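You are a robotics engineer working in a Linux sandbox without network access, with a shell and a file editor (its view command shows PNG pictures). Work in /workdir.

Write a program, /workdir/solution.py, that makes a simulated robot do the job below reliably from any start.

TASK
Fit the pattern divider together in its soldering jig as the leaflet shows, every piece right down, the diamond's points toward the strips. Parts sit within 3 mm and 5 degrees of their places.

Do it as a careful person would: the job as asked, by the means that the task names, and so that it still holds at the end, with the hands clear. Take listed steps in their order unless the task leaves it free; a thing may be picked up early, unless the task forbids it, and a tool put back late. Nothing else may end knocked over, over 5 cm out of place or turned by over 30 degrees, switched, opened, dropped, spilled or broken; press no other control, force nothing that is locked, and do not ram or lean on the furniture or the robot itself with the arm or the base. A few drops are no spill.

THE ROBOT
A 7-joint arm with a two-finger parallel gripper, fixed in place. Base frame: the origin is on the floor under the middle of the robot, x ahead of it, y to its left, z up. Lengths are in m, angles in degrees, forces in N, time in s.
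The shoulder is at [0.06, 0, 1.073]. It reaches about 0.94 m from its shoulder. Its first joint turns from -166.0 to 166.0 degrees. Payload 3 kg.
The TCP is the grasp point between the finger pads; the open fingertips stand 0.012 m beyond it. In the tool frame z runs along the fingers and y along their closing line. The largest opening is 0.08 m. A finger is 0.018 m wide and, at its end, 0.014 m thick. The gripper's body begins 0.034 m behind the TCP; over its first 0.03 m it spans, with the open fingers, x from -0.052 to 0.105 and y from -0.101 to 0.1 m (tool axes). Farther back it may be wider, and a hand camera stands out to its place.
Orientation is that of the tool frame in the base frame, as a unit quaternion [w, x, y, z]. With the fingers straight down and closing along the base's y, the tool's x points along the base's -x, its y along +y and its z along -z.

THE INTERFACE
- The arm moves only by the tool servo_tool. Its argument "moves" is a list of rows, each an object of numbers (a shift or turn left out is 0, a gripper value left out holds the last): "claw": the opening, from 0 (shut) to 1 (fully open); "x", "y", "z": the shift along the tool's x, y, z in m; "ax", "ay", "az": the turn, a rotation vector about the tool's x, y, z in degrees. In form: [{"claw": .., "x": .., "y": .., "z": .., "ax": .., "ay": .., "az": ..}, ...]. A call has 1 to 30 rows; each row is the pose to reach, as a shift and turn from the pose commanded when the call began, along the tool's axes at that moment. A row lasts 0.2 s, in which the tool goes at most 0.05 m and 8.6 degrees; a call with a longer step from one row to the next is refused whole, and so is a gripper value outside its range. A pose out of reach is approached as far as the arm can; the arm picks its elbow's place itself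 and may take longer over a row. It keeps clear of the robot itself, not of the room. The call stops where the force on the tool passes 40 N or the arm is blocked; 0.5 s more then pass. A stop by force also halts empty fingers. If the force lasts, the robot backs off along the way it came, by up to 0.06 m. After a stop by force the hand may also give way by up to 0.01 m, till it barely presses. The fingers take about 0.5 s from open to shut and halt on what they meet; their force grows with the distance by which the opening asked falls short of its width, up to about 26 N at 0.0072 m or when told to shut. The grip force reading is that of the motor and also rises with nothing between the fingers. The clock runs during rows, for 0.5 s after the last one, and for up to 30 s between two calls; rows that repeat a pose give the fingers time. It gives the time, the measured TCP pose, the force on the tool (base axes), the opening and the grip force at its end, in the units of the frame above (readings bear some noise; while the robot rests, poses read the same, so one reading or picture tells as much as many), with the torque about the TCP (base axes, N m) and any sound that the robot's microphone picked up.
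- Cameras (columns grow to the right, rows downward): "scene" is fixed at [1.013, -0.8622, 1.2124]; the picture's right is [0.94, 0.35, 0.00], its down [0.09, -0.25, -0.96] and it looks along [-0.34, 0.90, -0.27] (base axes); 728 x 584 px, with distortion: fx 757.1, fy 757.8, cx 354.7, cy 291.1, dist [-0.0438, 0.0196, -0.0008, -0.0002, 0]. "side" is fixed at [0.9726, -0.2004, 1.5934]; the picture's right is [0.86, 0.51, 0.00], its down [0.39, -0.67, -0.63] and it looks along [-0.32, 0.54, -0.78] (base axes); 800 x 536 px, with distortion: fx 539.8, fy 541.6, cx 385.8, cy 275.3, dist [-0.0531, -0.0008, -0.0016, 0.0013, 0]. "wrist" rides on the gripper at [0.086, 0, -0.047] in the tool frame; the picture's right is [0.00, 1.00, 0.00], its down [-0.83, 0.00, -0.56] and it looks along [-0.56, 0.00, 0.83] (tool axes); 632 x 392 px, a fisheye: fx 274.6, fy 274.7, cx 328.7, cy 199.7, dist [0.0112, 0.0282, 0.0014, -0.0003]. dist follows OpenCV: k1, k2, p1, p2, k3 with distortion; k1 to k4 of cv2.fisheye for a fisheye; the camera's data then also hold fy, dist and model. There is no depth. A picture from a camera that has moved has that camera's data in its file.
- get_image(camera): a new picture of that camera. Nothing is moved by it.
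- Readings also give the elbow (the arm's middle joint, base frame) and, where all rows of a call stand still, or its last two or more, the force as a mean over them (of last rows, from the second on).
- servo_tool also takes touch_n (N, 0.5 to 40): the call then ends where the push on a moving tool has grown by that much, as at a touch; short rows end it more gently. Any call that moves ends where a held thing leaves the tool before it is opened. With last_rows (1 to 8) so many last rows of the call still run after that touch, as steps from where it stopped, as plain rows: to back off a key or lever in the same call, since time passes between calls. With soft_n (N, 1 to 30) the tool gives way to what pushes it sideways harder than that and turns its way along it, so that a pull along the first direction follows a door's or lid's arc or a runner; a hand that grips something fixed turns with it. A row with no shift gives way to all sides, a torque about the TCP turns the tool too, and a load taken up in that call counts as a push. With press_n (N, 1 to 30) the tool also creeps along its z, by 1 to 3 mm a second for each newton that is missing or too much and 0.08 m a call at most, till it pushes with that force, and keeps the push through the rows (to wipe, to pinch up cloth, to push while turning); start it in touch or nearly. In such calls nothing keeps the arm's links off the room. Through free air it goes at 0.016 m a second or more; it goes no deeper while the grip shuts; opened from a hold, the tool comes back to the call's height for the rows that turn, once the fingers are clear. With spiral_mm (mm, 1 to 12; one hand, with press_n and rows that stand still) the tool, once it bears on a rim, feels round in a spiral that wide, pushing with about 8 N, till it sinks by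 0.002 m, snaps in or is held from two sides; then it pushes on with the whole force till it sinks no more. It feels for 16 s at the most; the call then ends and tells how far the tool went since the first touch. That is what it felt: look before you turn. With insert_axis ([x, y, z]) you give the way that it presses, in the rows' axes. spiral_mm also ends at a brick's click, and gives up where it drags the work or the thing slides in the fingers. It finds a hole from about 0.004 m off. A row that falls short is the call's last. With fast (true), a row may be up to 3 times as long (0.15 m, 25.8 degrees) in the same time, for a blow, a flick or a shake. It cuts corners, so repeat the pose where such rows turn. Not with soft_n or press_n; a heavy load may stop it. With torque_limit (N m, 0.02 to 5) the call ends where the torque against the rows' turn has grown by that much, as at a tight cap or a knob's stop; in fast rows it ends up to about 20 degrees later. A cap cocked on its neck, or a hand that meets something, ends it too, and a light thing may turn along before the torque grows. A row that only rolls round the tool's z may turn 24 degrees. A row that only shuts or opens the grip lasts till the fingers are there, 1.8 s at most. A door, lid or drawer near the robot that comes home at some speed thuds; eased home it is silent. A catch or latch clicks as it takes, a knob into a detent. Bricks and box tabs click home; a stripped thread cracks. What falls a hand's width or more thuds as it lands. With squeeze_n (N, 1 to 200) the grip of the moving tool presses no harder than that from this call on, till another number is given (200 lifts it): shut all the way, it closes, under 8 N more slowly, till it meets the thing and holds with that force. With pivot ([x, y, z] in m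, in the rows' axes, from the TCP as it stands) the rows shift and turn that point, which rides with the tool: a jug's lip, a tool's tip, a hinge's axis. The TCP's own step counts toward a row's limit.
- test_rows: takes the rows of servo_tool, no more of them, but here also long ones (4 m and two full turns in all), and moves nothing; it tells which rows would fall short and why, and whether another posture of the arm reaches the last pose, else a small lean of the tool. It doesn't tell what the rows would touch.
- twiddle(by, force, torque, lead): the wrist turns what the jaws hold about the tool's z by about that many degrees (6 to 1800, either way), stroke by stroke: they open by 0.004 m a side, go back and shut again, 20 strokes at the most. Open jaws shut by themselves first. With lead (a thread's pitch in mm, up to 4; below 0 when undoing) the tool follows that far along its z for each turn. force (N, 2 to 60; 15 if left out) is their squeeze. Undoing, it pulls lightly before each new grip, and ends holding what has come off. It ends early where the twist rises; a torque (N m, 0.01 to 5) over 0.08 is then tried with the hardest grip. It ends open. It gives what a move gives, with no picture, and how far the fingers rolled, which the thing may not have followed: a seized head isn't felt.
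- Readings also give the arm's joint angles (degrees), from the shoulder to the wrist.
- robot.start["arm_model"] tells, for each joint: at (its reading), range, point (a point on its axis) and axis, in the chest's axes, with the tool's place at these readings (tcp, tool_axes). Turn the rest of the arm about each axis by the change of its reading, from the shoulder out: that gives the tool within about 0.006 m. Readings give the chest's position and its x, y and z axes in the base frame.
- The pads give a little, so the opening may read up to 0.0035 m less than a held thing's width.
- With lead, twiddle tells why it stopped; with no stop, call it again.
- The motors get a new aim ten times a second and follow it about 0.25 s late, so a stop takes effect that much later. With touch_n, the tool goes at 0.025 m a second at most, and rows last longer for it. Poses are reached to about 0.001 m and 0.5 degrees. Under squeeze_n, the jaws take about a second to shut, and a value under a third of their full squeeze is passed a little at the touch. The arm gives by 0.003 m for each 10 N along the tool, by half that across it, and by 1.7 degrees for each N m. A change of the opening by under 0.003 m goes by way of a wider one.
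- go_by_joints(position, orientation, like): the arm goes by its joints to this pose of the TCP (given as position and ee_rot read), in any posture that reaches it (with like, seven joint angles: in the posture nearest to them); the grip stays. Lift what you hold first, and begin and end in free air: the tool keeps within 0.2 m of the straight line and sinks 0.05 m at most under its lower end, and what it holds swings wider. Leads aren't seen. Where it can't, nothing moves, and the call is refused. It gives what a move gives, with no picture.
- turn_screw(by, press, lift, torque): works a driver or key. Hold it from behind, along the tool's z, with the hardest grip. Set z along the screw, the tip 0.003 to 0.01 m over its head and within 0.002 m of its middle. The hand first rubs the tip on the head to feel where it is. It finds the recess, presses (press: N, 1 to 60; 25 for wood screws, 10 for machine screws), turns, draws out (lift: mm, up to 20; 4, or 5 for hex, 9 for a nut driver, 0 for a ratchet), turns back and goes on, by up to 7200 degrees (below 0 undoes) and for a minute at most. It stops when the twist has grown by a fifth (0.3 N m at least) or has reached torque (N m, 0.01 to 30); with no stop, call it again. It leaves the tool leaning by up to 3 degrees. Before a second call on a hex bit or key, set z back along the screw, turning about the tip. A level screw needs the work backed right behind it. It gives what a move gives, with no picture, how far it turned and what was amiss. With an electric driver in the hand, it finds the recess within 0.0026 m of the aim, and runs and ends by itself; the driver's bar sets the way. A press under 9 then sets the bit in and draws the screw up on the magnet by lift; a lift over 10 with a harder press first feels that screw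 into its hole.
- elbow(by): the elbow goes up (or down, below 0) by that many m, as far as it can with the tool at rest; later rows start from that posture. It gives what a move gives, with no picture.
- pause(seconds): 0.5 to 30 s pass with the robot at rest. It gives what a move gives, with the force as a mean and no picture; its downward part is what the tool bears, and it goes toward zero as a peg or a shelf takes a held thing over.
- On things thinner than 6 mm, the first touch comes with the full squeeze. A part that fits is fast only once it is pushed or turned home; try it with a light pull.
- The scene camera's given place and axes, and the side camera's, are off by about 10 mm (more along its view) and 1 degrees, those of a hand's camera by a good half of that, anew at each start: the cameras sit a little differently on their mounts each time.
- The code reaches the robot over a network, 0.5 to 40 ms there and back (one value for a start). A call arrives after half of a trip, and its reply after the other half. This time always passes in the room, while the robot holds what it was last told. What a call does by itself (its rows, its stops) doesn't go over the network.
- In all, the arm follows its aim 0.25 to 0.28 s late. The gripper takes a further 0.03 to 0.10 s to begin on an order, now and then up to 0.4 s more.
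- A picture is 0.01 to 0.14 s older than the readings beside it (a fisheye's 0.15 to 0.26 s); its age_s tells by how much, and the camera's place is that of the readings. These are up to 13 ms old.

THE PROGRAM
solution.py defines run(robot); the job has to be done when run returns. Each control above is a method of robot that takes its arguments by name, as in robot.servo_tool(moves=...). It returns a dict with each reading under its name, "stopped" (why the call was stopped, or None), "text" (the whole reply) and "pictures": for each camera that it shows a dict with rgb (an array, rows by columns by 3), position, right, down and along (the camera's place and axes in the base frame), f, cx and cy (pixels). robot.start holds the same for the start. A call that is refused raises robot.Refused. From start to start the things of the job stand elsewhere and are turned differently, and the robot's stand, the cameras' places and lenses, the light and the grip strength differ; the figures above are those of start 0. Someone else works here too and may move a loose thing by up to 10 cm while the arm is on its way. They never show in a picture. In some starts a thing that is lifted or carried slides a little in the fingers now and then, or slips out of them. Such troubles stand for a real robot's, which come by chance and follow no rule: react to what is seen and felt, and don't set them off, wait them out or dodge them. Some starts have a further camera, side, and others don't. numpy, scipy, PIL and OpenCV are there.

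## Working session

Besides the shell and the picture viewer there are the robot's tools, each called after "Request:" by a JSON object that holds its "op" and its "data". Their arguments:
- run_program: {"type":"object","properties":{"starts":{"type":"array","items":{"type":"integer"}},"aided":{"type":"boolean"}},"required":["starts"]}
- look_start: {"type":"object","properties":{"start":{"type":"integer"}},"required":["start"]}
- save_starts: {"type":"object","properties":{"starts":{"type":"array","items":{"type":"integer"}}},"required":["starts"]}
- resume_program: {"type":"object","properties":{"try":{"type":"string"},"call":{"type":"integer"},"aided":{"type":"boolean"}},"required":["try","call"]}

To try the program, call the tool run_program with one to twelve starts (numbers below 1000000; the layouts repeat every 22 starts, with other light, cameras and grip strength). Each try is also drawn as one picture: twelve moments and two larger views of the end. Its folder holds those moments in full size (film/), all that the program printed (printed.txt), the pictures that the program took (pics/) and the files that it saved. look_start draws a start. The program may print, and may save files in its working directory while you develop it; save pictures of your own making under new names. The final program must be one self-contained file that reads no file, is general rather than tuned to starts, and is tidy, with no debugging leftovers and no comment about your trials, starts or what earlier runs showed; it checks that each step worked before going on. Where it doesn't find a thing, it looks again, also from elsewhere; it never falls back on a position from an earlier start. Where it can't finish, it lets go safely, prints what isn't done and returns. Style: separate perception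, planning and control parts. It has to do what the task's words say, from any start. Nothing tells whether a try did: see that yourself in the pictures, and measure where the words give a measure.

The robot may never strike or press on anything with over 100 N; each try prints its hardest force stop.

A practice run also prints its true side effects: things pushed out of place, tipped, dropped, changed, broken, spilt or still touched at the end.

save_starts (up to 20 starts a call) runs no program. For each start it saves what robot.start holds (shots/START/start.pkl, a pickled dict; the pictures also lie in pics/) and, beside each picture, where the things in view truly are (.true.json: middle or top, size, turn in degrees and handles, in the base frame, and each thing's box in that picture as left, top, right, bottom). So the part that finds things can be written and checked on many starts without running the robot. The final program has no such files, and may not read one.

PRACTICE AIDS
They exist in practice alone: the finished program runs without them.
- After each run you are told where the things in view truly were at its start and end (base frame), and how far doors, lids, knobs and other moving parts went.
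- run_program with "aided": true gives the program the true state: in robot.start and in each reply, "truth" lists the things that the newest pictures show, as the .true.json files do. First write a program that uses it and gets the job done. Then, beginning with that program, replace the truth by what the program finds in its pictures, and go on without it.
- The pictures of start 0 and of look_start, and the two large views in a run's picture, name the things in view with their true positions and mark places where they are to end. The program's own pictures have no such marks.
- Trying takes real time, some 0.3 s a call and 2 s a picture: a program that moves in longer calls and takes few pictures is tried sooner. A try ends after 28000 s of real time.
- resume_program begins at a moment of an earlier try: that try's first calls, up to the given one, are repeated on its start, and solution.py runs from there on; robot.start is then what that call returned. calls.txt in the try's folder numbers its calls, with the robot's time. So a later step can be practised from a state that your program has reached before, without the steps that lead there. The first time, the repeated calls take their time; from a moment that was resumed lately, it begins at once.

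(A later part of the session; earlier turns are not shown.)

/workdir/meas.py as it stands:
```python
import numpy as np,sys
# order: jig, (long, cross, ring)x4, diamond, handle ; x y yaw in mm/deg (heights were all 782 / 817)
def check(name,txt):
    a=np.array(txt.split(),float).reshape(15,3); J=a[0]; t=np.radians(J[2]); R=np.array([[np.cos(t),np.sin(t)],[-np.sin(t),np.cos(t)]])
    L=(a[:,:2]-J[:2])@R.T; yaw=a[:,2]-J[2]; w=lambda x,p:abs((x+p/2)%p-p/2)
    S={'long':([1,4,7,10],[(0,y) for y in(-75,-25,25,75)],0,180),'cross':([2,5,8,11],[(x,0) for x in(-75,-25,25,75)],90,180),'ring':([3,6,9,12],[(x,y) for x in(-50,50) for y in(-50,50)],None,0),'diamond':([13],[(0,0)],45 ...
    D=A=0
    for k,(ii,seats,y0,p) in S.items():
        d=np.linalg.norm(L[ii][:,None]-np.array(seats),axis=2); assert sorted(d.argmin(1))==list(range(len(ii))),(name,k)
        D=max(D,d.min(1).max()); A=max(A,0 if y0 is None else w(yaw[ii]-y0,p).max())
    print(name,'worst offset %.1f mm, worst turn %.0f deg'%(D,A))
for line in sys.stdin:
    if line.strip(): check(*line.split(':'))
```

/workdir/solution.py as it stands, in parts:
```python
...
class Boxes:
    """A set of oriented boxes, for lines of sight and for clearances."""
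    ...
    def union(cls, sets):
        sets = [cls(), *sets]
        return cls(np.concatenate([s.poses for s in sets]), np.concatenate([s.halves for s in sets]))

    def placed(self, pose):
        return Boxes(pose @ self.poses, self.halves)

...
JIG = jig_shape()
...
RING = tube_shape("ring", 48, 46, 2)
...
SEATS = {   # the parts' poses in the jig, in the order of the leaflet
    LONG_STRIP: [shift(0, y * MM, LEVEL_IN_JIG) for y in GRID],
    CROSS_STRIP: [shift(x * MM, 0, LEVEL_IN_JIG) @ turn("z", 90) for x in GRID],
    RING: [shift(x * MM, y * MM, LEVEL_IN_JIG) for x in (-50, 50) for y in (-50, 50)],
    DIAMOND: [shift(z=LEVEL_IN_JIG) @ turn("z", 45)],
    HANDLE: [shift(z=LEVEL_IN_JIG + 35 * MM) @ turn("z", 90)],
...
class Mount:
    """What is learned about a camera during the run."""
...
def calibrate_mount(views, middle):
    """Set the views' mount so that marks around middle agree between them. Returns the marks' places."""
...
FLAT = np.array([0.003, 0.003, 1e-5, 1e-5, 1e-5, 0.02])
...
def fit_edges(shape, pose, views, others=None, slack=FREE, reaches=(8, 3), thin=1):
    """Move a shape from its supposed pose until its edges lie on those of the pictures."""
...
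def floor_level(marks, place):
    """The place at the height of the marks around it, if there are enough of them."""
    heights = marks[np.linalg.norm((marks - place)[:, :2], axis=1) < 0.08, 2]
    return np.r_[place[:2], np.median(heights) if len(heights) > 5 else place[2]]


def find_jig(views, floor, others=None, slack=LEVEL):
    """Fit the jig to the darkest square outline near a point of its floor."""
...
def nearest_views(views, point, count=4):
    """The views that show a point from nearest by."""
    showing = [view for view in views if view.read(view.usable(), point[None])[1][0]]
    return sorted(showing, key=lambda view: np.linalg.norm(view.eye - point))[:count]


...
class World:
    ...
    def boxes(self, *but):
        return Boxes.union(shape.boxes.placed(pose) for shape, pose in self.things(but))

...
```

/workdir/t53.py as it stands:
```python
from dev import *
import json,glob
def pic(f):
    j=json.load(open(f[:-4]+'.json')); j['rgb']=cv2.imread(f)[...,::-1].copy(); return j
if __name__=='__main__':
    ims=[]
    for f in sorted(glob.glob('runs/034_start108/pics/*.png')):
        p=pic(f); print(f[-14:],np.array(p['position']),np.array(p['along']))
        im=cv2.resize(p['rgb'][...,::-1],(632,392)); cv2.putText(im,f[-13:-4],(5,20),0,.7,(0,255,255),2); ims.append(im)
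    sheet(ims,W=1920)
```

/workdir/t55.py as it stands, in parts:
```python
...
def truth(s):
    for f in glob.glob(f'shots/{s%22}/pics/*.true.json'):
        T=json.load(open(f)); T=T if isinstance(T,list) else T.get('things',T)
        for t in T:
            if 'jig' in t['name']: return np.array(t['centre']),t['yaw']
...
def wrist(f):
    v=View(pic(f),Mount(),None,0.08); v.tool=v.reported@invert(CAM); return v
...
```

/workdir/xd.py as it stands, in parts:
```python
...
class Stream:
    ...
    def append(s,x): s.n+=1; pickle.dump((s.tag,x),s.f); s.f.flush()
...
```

Request:
{"op": "run_program", "data": {"starts": [127,129,131,132,133]}}

```text
start 127: the program ran to its end; ended at 519 s after 355 calls; force stops 0; side effects: none; picture: runs/040_start127/film.png
truly, at the start (base frame, m): soldering jig middle [0.608, 0.424, 0.765], turned -45.0 degrees; long brass strip middle [0.513, 0.682, 0.762], turned -45.0 degrees; tinned cross strip middle [0.753, 0.35, 0.762], turned 45.0 degrees; copper ring middle [0.242, 0.678, 0.753], turned -127.0 degrees; long brass strip middle [0.483, 0.653, 0.762], turned -45.0 degrees; tinned cross strip middle [0.783, 0.32, 0.762], turned 45.0 degrees; copper ring middle [0.358, 0.595, 0.762], turned 64.0 degrees; long brass strip middle [0.453, 0.623, 0.762], turned -45.0 degrees; tinned cross strip middle [0.812, 0.291, 0.762], turned 45.0 degrees; copper ring middle [0.388, 0.419, 0.762], turned 46.0 degrees; long brass strip middle [0.424, 0.593, 0.762], turned -45.0 degrees; tinned cross strip middle [0.842, 0.261, 0.762], turned 45.0 degrees; copper ring middle [0.626, 0.184, 0.762], turned -3.0 degrees; copper diamond middle [0.725, 0.146, 0.762], turned 64.0 degrees; bridge handle middle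 [0.815, 0.093, 0.776], turned -67.0 degrees
truly, at the end (base frame, m): soldering jig middle [0.609, 0.425, 0.765], turned -45.0 degrees; long brass strip middle [0.555, 0.372, 0.782], turned -45.0 degrees; tinned cross strip middle [0.555, 0.477, 0.782], turned 45.0 degrees; copper ring middle [0.537, 0.425, 0.782], turned -156.0 degrees; long brass strip middle [0.59, 0.407, 0.782], turned -45.0 degrees; tinned cross strip middle [0.59, 0.442, 0.782], turned 45.0 degrees; copper ring middle [0.606, 0.354, 0.782], turned 33.0 degrees; long brass strip middle [0.626, 0.442, 0.782], turned -45.0 degrees; tinned cross strip middle [0.626, 0.407, 0.782], turned 45.0 degrees; copper ring middle [0.608, 0.495, 0.782], turned 46.0 degrees; long brass strip middle [0.661, 0.477, 0.782], turned -45.0 degrees; tinned cross strip middle [0.661, 0.371, 0.782], turned 45.0 degrees; copper ring middle [0.679, 0.423, 0.782], turned 12.0 degrees; copper diamond middle [0.609, 0.425, 0.782], turned 91.0 degrees; bridge handle middle [0.607, 0.424, 0.817], turned -45.0 degrees; divider board middle [0.602, 0.418, 0.75], turned -45.0 degrees
The divider is fitted together.

start 129: the program ran to its end; ended at 512 s after 340 calls; force stops 0; side effects: none; picture: runs/040_start129/film.png
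truly, at the start (base frame, m): soldering jig middle [0.565, 0.383, 0.765], turned -145.0 degrees; long brass strip middle [0.513, 0.682, 0.762], turned -45.0 degrees; tinned cross strip middle [0.753, 0.35, 0.762], turned 45.0 degrees; copper ring middle [0.315, 0.583, 0.762], turned -45.0 degrees; long brass strip middle [0.483, 0.653, 0.762], turned -45.0 degrees; tinned cross strip middle [0.783, 0.32, 0.762], turned 45.0 degrees; copper ring middle [0.286, 0.508, 0.762], turned 70.0 degrees; long brass strip middle [0.453, 0.623, 0.762], turned -45.0 degrees; tinned cross strip middle [0.812, 0.291, 0.762], turned 45.0 degrees; copper ring middle [0.426, 0.472, 0.762], turned -45.0 degrees; long brass strip middle [0.424, 0.593, 0.762], turned -45.0 degrees; tinned cross strip middle [0.842, 0.261, 0.762], turned 45.0 degrees; copper ring middle [0.621, 0.141, 0.758], turned -139.0 degrees; copper diamond middle [0.738, 0.165, 0.762], turned 158.0 degrees; bridge handle middle [0.837, 0.151, 0.78], turned 144.0 degrees; divider board middle [0.601, 0.417, 0.75], turned -45.0 degrees
truly, at the end (base frame, m): soldering jig middle [0.565, 0.383, 0.765], turned -145.0 degrees; long brass strip middle [0.522, 0.444, 0.782], turned -145.0 degrees; tinned cross strip middle [0.627, 0.425, 0.782], turned 125.0 degrees; copper ring middle [0.553, 0.313, 0.782], turned -70.0 degrees; long brass strip middle [0.55, 0.403, 0.782], turned -145.0 degrees; tinned cross strip middle [0.585, 0.397, 0.782], turned 125.0 degrees; copper ring middle [0.635, 0.371, 0.782], turned 45.0 degrees; long brass strip middle [0.579, 0.362, 0.782], turned -145.0 degrees; tinned cross strip middle [0.544, 0.368, 0.782], turned 125.0 degrees; copper ring middle [0.577, 0.452, 0.782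], turned -70.0 degrees; long brass strip middle [0.608, 0.321, 0.782], turned -145.0 degrees; tinned cross strip middle [0.503, 0.34, 0.782], turned 125.0 degrees; copper ring middle [0.495, 0.395, 0.782], turned -118.0 degrees; copper diamond middle [0.564, 0.382, 0.782], turned -100.0 degrees; bridge handle middle [0.565, 0.383, 0.817], turned -145.0 degrees; divider board middle [0.601, 0.417, 0.75], turned -45.0 degrees
The divider is fitted together.

start 131: the program ran to its end; ended at 584 s after 398 calls; force stops 0; side effects: none; picture: runs/040_start131/film.png
truly, at the start (base frame, m): soldering jig middle [0.573, 0.46, 0.765], turned -45.0 degrees; long brass strip middle [0.477, 0.718, 0.762], turned -45.0 degrees; tinned cross strip middle [0.718, 0.385, 0.762], turned 45.0 degrees; copper ring middle [0.257, 0.612, 0.762], turned -5.0 degrees; long brass strip middle [0.448, 0.688, 0.762], turned -45.0 degrees; tinned cross strip middle [0.747, 0.356, 0.762], turned 45.0 degrees; copper ring middle [0.365, 0.578, 0.762], turned -150.0 degrees; long brass strip middle [0.418, 0.658, 0.762], turned -45.0 degrees; tinned cross strip middle [0.777, 0.326, 0.762], turned 45.0 degrees; copper ring middle [0.395, 0.401, 0.762], turned -44.0 degrees; long brass strip middle [0.388, 0.629, 0.762], turned -45.0 degrees; tinned cross strip middle [0.807, 0.296, 0.762], turned 45.0 degrees; copper ring middle [0.588, 0.255, 0.762], turned 113.0 degrees; copper diamond middle [0.598, 0.163, 0.753], turned 22.0 degrees; bridge handle middle [0.82, 0.206, 0.78], turned 128.0 degrees; divider board middle [0.566, 0.453, 0.75], turned -45.0 degrees
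truly, at the end (base frame, m): soldering jig middle [0.573, 0.46, 0.765], turned -45.0 degrees; long brass strip middle [0.52, 0.406, 0.782], turned 135.0 degrees; tinned cross strip middle [0.52, 0.513, 0.782], turned 45.0 degrees; copper ring middle [0.501, 0.46, 0.782], turned -35.0 degrees; long brass strip middle [0.556, 0.442, 0.782], turned -45.0 degrees; tinned cross strip middle [0.555, 0.477, 0.782], turned 45.0 degrees; copper ring middle [0.572, 0.389, 0.782], turned 180.0 degrees; long brass strip middle [0.591, 0.477, 0.782], turned -45.0 degrees; tinned cross strip middle [0.591, 0.442, 0.782], turned 45.0 degrees; copper ring middle [0.574, 0.53, 0.782], turned -43.0 degrees; long brass strip middle [0.626, 0.512, 0.782], turned -45.0 degrees; tinned cross strip middle [0.627, 0.406, 0.782], turned 45.0 degrees; copper ring middle [0.644, 0.459, 0.782], turned 128.0 degrees; copper diamond middle [0.574, 0.46, 0.782], turned 90.0 degrees; bridge handle middle [0.573, 0.459, 0.817], turned 135.0 degrees; divider board middle [0.566, 0.452, 0.75], turned -45.0 degrees
The divider is fitted together.

start 132: the program ran to its end; ended at 526 s after 349 calls; force stops 0; side effects: none; picture: runs/040_start132/film.png
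truly, at the start (base frame, m): soldering jig middle [0.614, 0.395, 0.765], turned 136.0 degrees; long brass strip middle [0.548, 0.647, 0.762], turned -45.0 degrees; tinned cross strip middle [0.788, 0.315, 0.762], turned 45.0 degrees; copper ring middle [0.277, 0.505, 0.76], turned -54.0 degrees; long brass strip middle [0.518, 0.617, 0.762], turned -45.0 degrees; tinned cross strip middle [0.818, 0.285, 0.762], turned 45.0 degrees; copper ring middle [0.337, 0.43, 0.758], turned -25.0 degrees; long brass strip middle [0.489, 0.588, 0.762], turned -45.0 degrees; tinned cross strip middle [0.848, 0.255, 0.762], turned 45.0 degrees; copper ring middle [0.409, 0.352, 0.757], turned 54.0 degrees; long brass strip middle [0.459, 0.558, 0.762], turned -45.0 degrees; tinned cross strip middle [0.878, 0.226, 0.762], turned 45.0 degrees; copper ring middle [0.596, 0.183, 0.76], turned -167.0 degrees; copper diamond middle [0.742, 0.141, 0.762], turned -37.0 degrees; bridge handle middle [0.85, 0.064, 0.776], turned 162.0 degrees
truly, at the end (base frame, m): soldering jig middle [0.614, 0.395, 0.765], turned 136.0 degrees; long brass strip middle [0.562, 0.341, 0.782], turned -44.0 degrees; tinned cross strip middle [0.56, 0.448, 0.782], turned 46.0 degrees; copper ring middle [0.543, 0.394, 0.782], turned -27.0 degrees; long brass strip middle [0.597, 0.377, 0.782], turned -44.0 degrees; tinned cross strip middle [0.596, 0.413, 0.782], turned 46.0 degrees; copper ring middle [0.616, 0.325, 0.782], turned -7.0 degrees; long brass strip middle [0.631, 0.413, 0.782], turned -44.0 degrees; tinned cross strip middle [0.632, 0.378, 0.782], turned 46.0 degrees; copper ring middle [0.685, 0.396, 0.782], turned 70.0 degrees; long brass strip middle [0.666, 0.449, 0.782], turned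 -44.0 degrees; tinned cross strip middle [0.668, 0.342, 0.782], turned 46.0 degrees; copper ring middle [0.613, 0.466, 0.782], turned -134.0 degrees; copper diamond middle [0.614, 0.395, 0.782], turned 0.0 degrees; bridge handle middle [0.614, 0.394, 0.817], turned 136.0 degrees; divider board middle [0.637, 0.382, 0.75], turned -45.0 degrees
The divider is fitted together.

start 133: the program ran to its end; ended at 517 s after 351 calls; force stops 0; side effects: none; picture: runs/040_start133/film.png
truly, at the start (base frame, m): soldering jig middle [0.573, 0.389, 0.765], turned -45.0 degrees; long brass strip middle [0.477, 0.647, 0.762], turned -45.0 degrees; tinned cross strip middle [0.718, 0.315, 0.762], turned 45.0 degrees; copper ring middle [0.221, 0.536, 0.762], turned 180.0 degrees; long brass strip middle [0.448, 0.617, 0.762], turned -45.0 degrees; tinned cross strip middle [0.747, 0.285, 0.762], turned 45.0 degrees; copper ring middle [0.322, 0.533, 0.762], turned 128.0 degrees; long brass strip middle [0.418, 0.588, 0.762], turned -45.0 degrees; tinned cross strip middle [0.777, 0.255, 0.762], turned 45.0 degrees; copper ring middle [0.351, 0.35, 0.759], turned 47.0 degrees; long brass strip middle [0.388, 0.558, 0.762], turned -45.0 degrees; tinned cross strip middle [0.807, 0.226, 0.762], turned 45.0 degrees; copper ring middle [0.535, 0.167, 0.759], turned 107.0 degrees; copper diamond middle [0.692, 0.083, 0.762], turned 140.0 degrees; bridge handle middle [0.819, 0.157, 0.78], turned -45.0 degrees
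truly, at the end (base frame, m): soldering jig middle [0.573, 0.389, 0.765], turned -45.0 degrees; long brass strip middle [0.52, 0.336, 0.782], turned -45.0 degrees; tinned cross strip middle [0.519, 0.442, 0.782], turned 45.0 degrees; copper ring middle [0.572, 0.46, 0.782], turned 150.0 degrees; long brass strip middle [0.555, 0.371, 0.782], turned -45.0 degrees; tinned cross strip middle [0.555, 0.407, 0.782], turned 45.0 degrees; copper ring middle [0.643, 0.388, 0.782], turned 98.0 degrees; long brass strip middle [0.59, 0.407, 0.782], turned -45.0 degrees; tinned cross strip middle [0.591, 0.371, 0.782], turned 45.0 degrees; copper ring middle [0.503, 0.389, 0.782], turned 74.0 degrees; long brass strip middle [0.626, 0.442, 0.782], turned -45.0 degrees; tinned cross strip middle [0.626, 0.336, 0.782], turned 45.0 degrees; copper ring middle [0.573, 0.317, 0.782], turned 118.0 degrees; copper diamond middle [0.573, 0.39, 0.782], turned 180.0 degrees; bridge handle middle [0.573, 0.389, 0.817], turned -45.0 degrees; divider board middle [0.566, 0.382, 0.75], turned -45.0 degrees
The divider is fitted together.
```

```bash
cd /workdir; python3 meas.py <<'E'
127: 609 425 -45 555 372 -45 555 477 45 537 425 0 590 407 -45 590 442 45 606 354 0 626 442 -45 626 407 45 608 495 0 661 477 -45 661 371 45 679 423 0 609 425 91 607 424 -45
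129: 565 383 -145 522 444 -145 627 425 125 553 313 0 550 403 -145 585 397 125 635 371 0 579 362 -145 544 368 125 577 452 0 608 321 -145 503 340 125 495 395 0 564 382 -100 565 383 -145
131: 573 460 -45 520 406 135 520 513 45 501 460 0 556 442 -45 555 477 45 572 389 0 591 477 -45 591 442 45 574 530 0 626 512 -45 627 406 45 644 459 0 574 460 90 573 459 135
132: 614 395 136 562 341 -44 560 448 46 543 394 0 597 377 -44 596 413 46 616 325 0 631 413 -44 632 378 46 685 396 0 666 449 -44 668 342 46 613 466 0 614 395 0 614 394 136
133: 573 389 -45 520 336 -45 519 442 45 572 460 0 555 371 -45 555 407 45 643 388 0 590 407 -45 591 371 45 503 389 0 626 442 -45 626 336 45 573 317 0 573 390 180 573 389 -45
E
cmp solution.py runs/040_start133/solution.py && echo "same file as tried"; grep -H Mishap runs/0{37,38,39,40}_*/printed.txt
```

```text
127 worst offset 3.0 mm, worst turn 1 deg
129 worst offset 1.4 mm, worst turn 0 deg
131 worst offset 1.4 mm, worst turn 0 deg
132 worst offset 1.0 mm, worst turn 1 deg
133 worst offset 1.3 mm, worst turn 0 deg
same file as tried
runs/037_start108/printed.txt:Mishap: the handle is not in the fingers.
runs/037_start113/printed.txt:Mishap: the long strip is not in the fingers.
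runs/037_start113/printed.txt:Mishap: the handle is not in the fingers.
runs/038_start119/printed.txt:Mishap: the ring is not in the fingers.
runs/038_start119/printed.txt:Mishap: the ring is not in the fingers.
runs/038_start120/printed.txt:Mishap: the cross strip is not in the fingers.
runs/038_start120/printed.txt:Mishap: the cross strip is not in the fingers.
runs/038_start120/printed.txt:Mishap: the cross strip is not in the fingers.
runs/038_start120/printed.txt:Mishap: the handle is not in the fingers.
```

View /workdir/runs/040_start127/film.png

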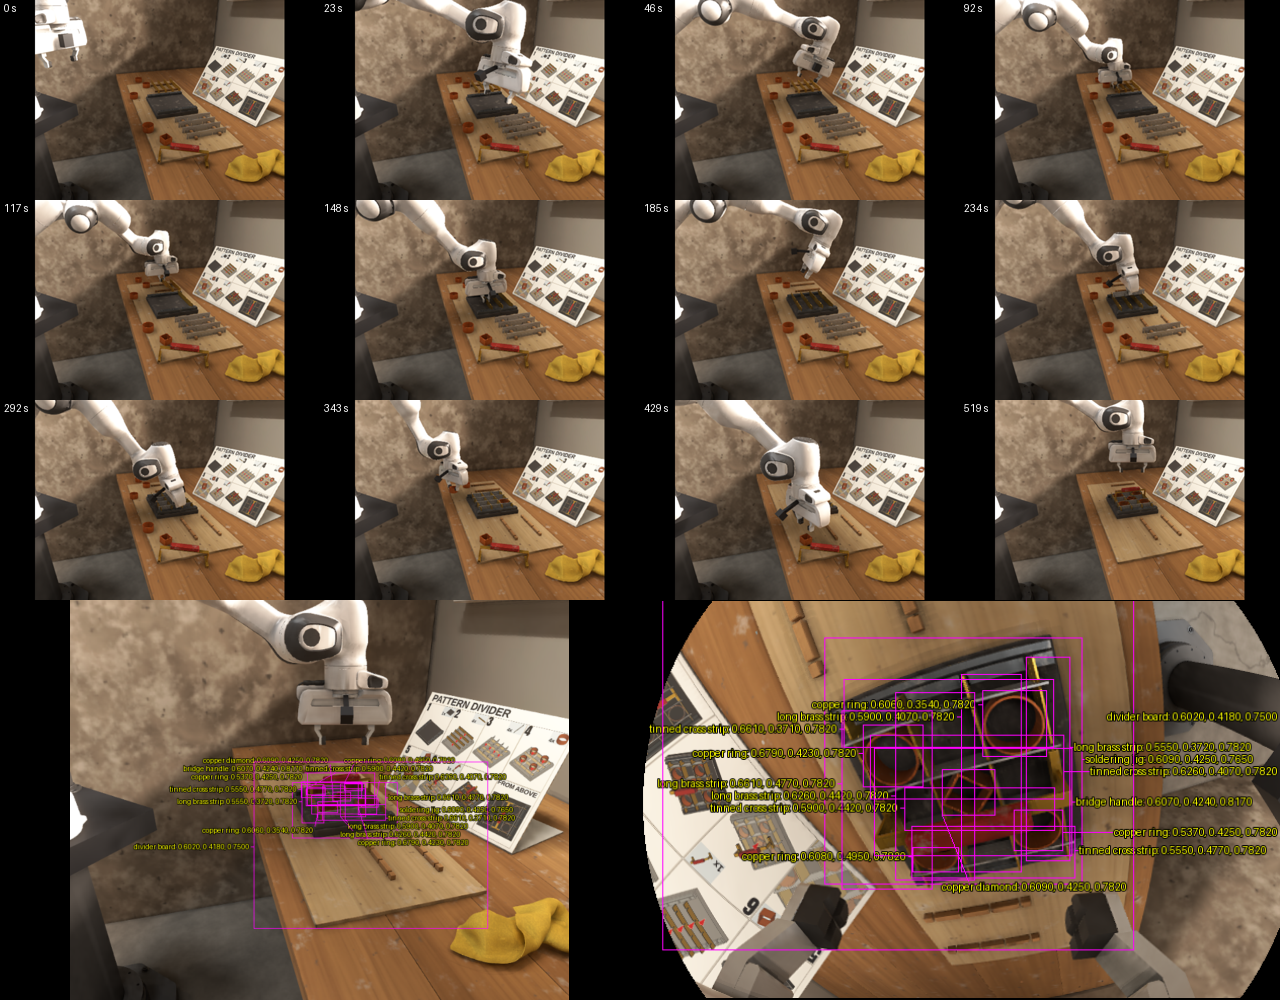

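```bash
cd /workdir && cat > t59.py <<'E'
from t55 import *
for d in ('040_start127','039_start124','038_start120'):
    F=sorted(glob.glob(f'runs/{d}/pics/*_wrist.png'))[1:]; s=int(d.split('start')[-1]); J,yaw=truth(s); m=Mount()
    A=[wrist(f) for f in F[:12]]; B=[wrist(f) for f in F[-4:]]
    for v in A+B: v.mount=m
    mid=floor_level(calibrate_mount(A,J+(0,0,.004)),J+(0,0,.004)); jig=find_jig(nearest_views(A,mid,7),mid).pose
    items=[(sh,jig@p) for sh,ps in SEATS.items() for p in ps]
    bx=lambda skip:Boxes.union([sh.boxes.placed(p) for k,(sh,p) in enumerate(items) if k!=skip])
    jig=fit_edges(JIG,jig,B,bx(-1),FLAT,(5,3)).pose
    items=[(sh,jig@p) for sh,ps in SEATS.items() for p in ps]; out=[]
    for k,(sh,p) in enumerate(items):
        if sh is RING:
            f=fit_edges(sh,p,B,Boxes.union([bx(k),JIG.boxes.placed(jig)]),FLAT,(5,3))
            e=(f.pose-p)[:2,3]; out.append('%s off %.1f mm (score %.2f)'%(mm(p[:2,3]).round(),np.linalg.norm(e)*1000,f.score))
    print(d,*out,sep='\n   ')
E
python3 t59.py; cmp solution.py runs/040_start133/solution.py && echo "same file as tried"
```

```text
040_start127
   [679. 426.] off 1.0 mm (score 0.71)
   [608. 355.] off 2.0 mm (score 0.74)
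   [608. 497.] off 0.8 mm (score 0.70)
   [538. 426.] off 0.7 mm (score 0.74)
039_start124
   [680. 426.] off 0.8 mm (score 0.85)
   [609. 355.] off 1.6 mm (score 0.84)
   [609. 496.] off 0.5 mm (score 0.84)
   [538. 426.] off 1.5 mm (score 0.87)
038_start120
   [607. 423.] off 0.7 mm (score 0.87)
   [536. 353.] off 0.8 mm (score 0.88)
   [536. 494.] off 1.9 mm (score 0.82)
   [466. 423.] off 0.3 mm (score 0.86)
same file as tried
```

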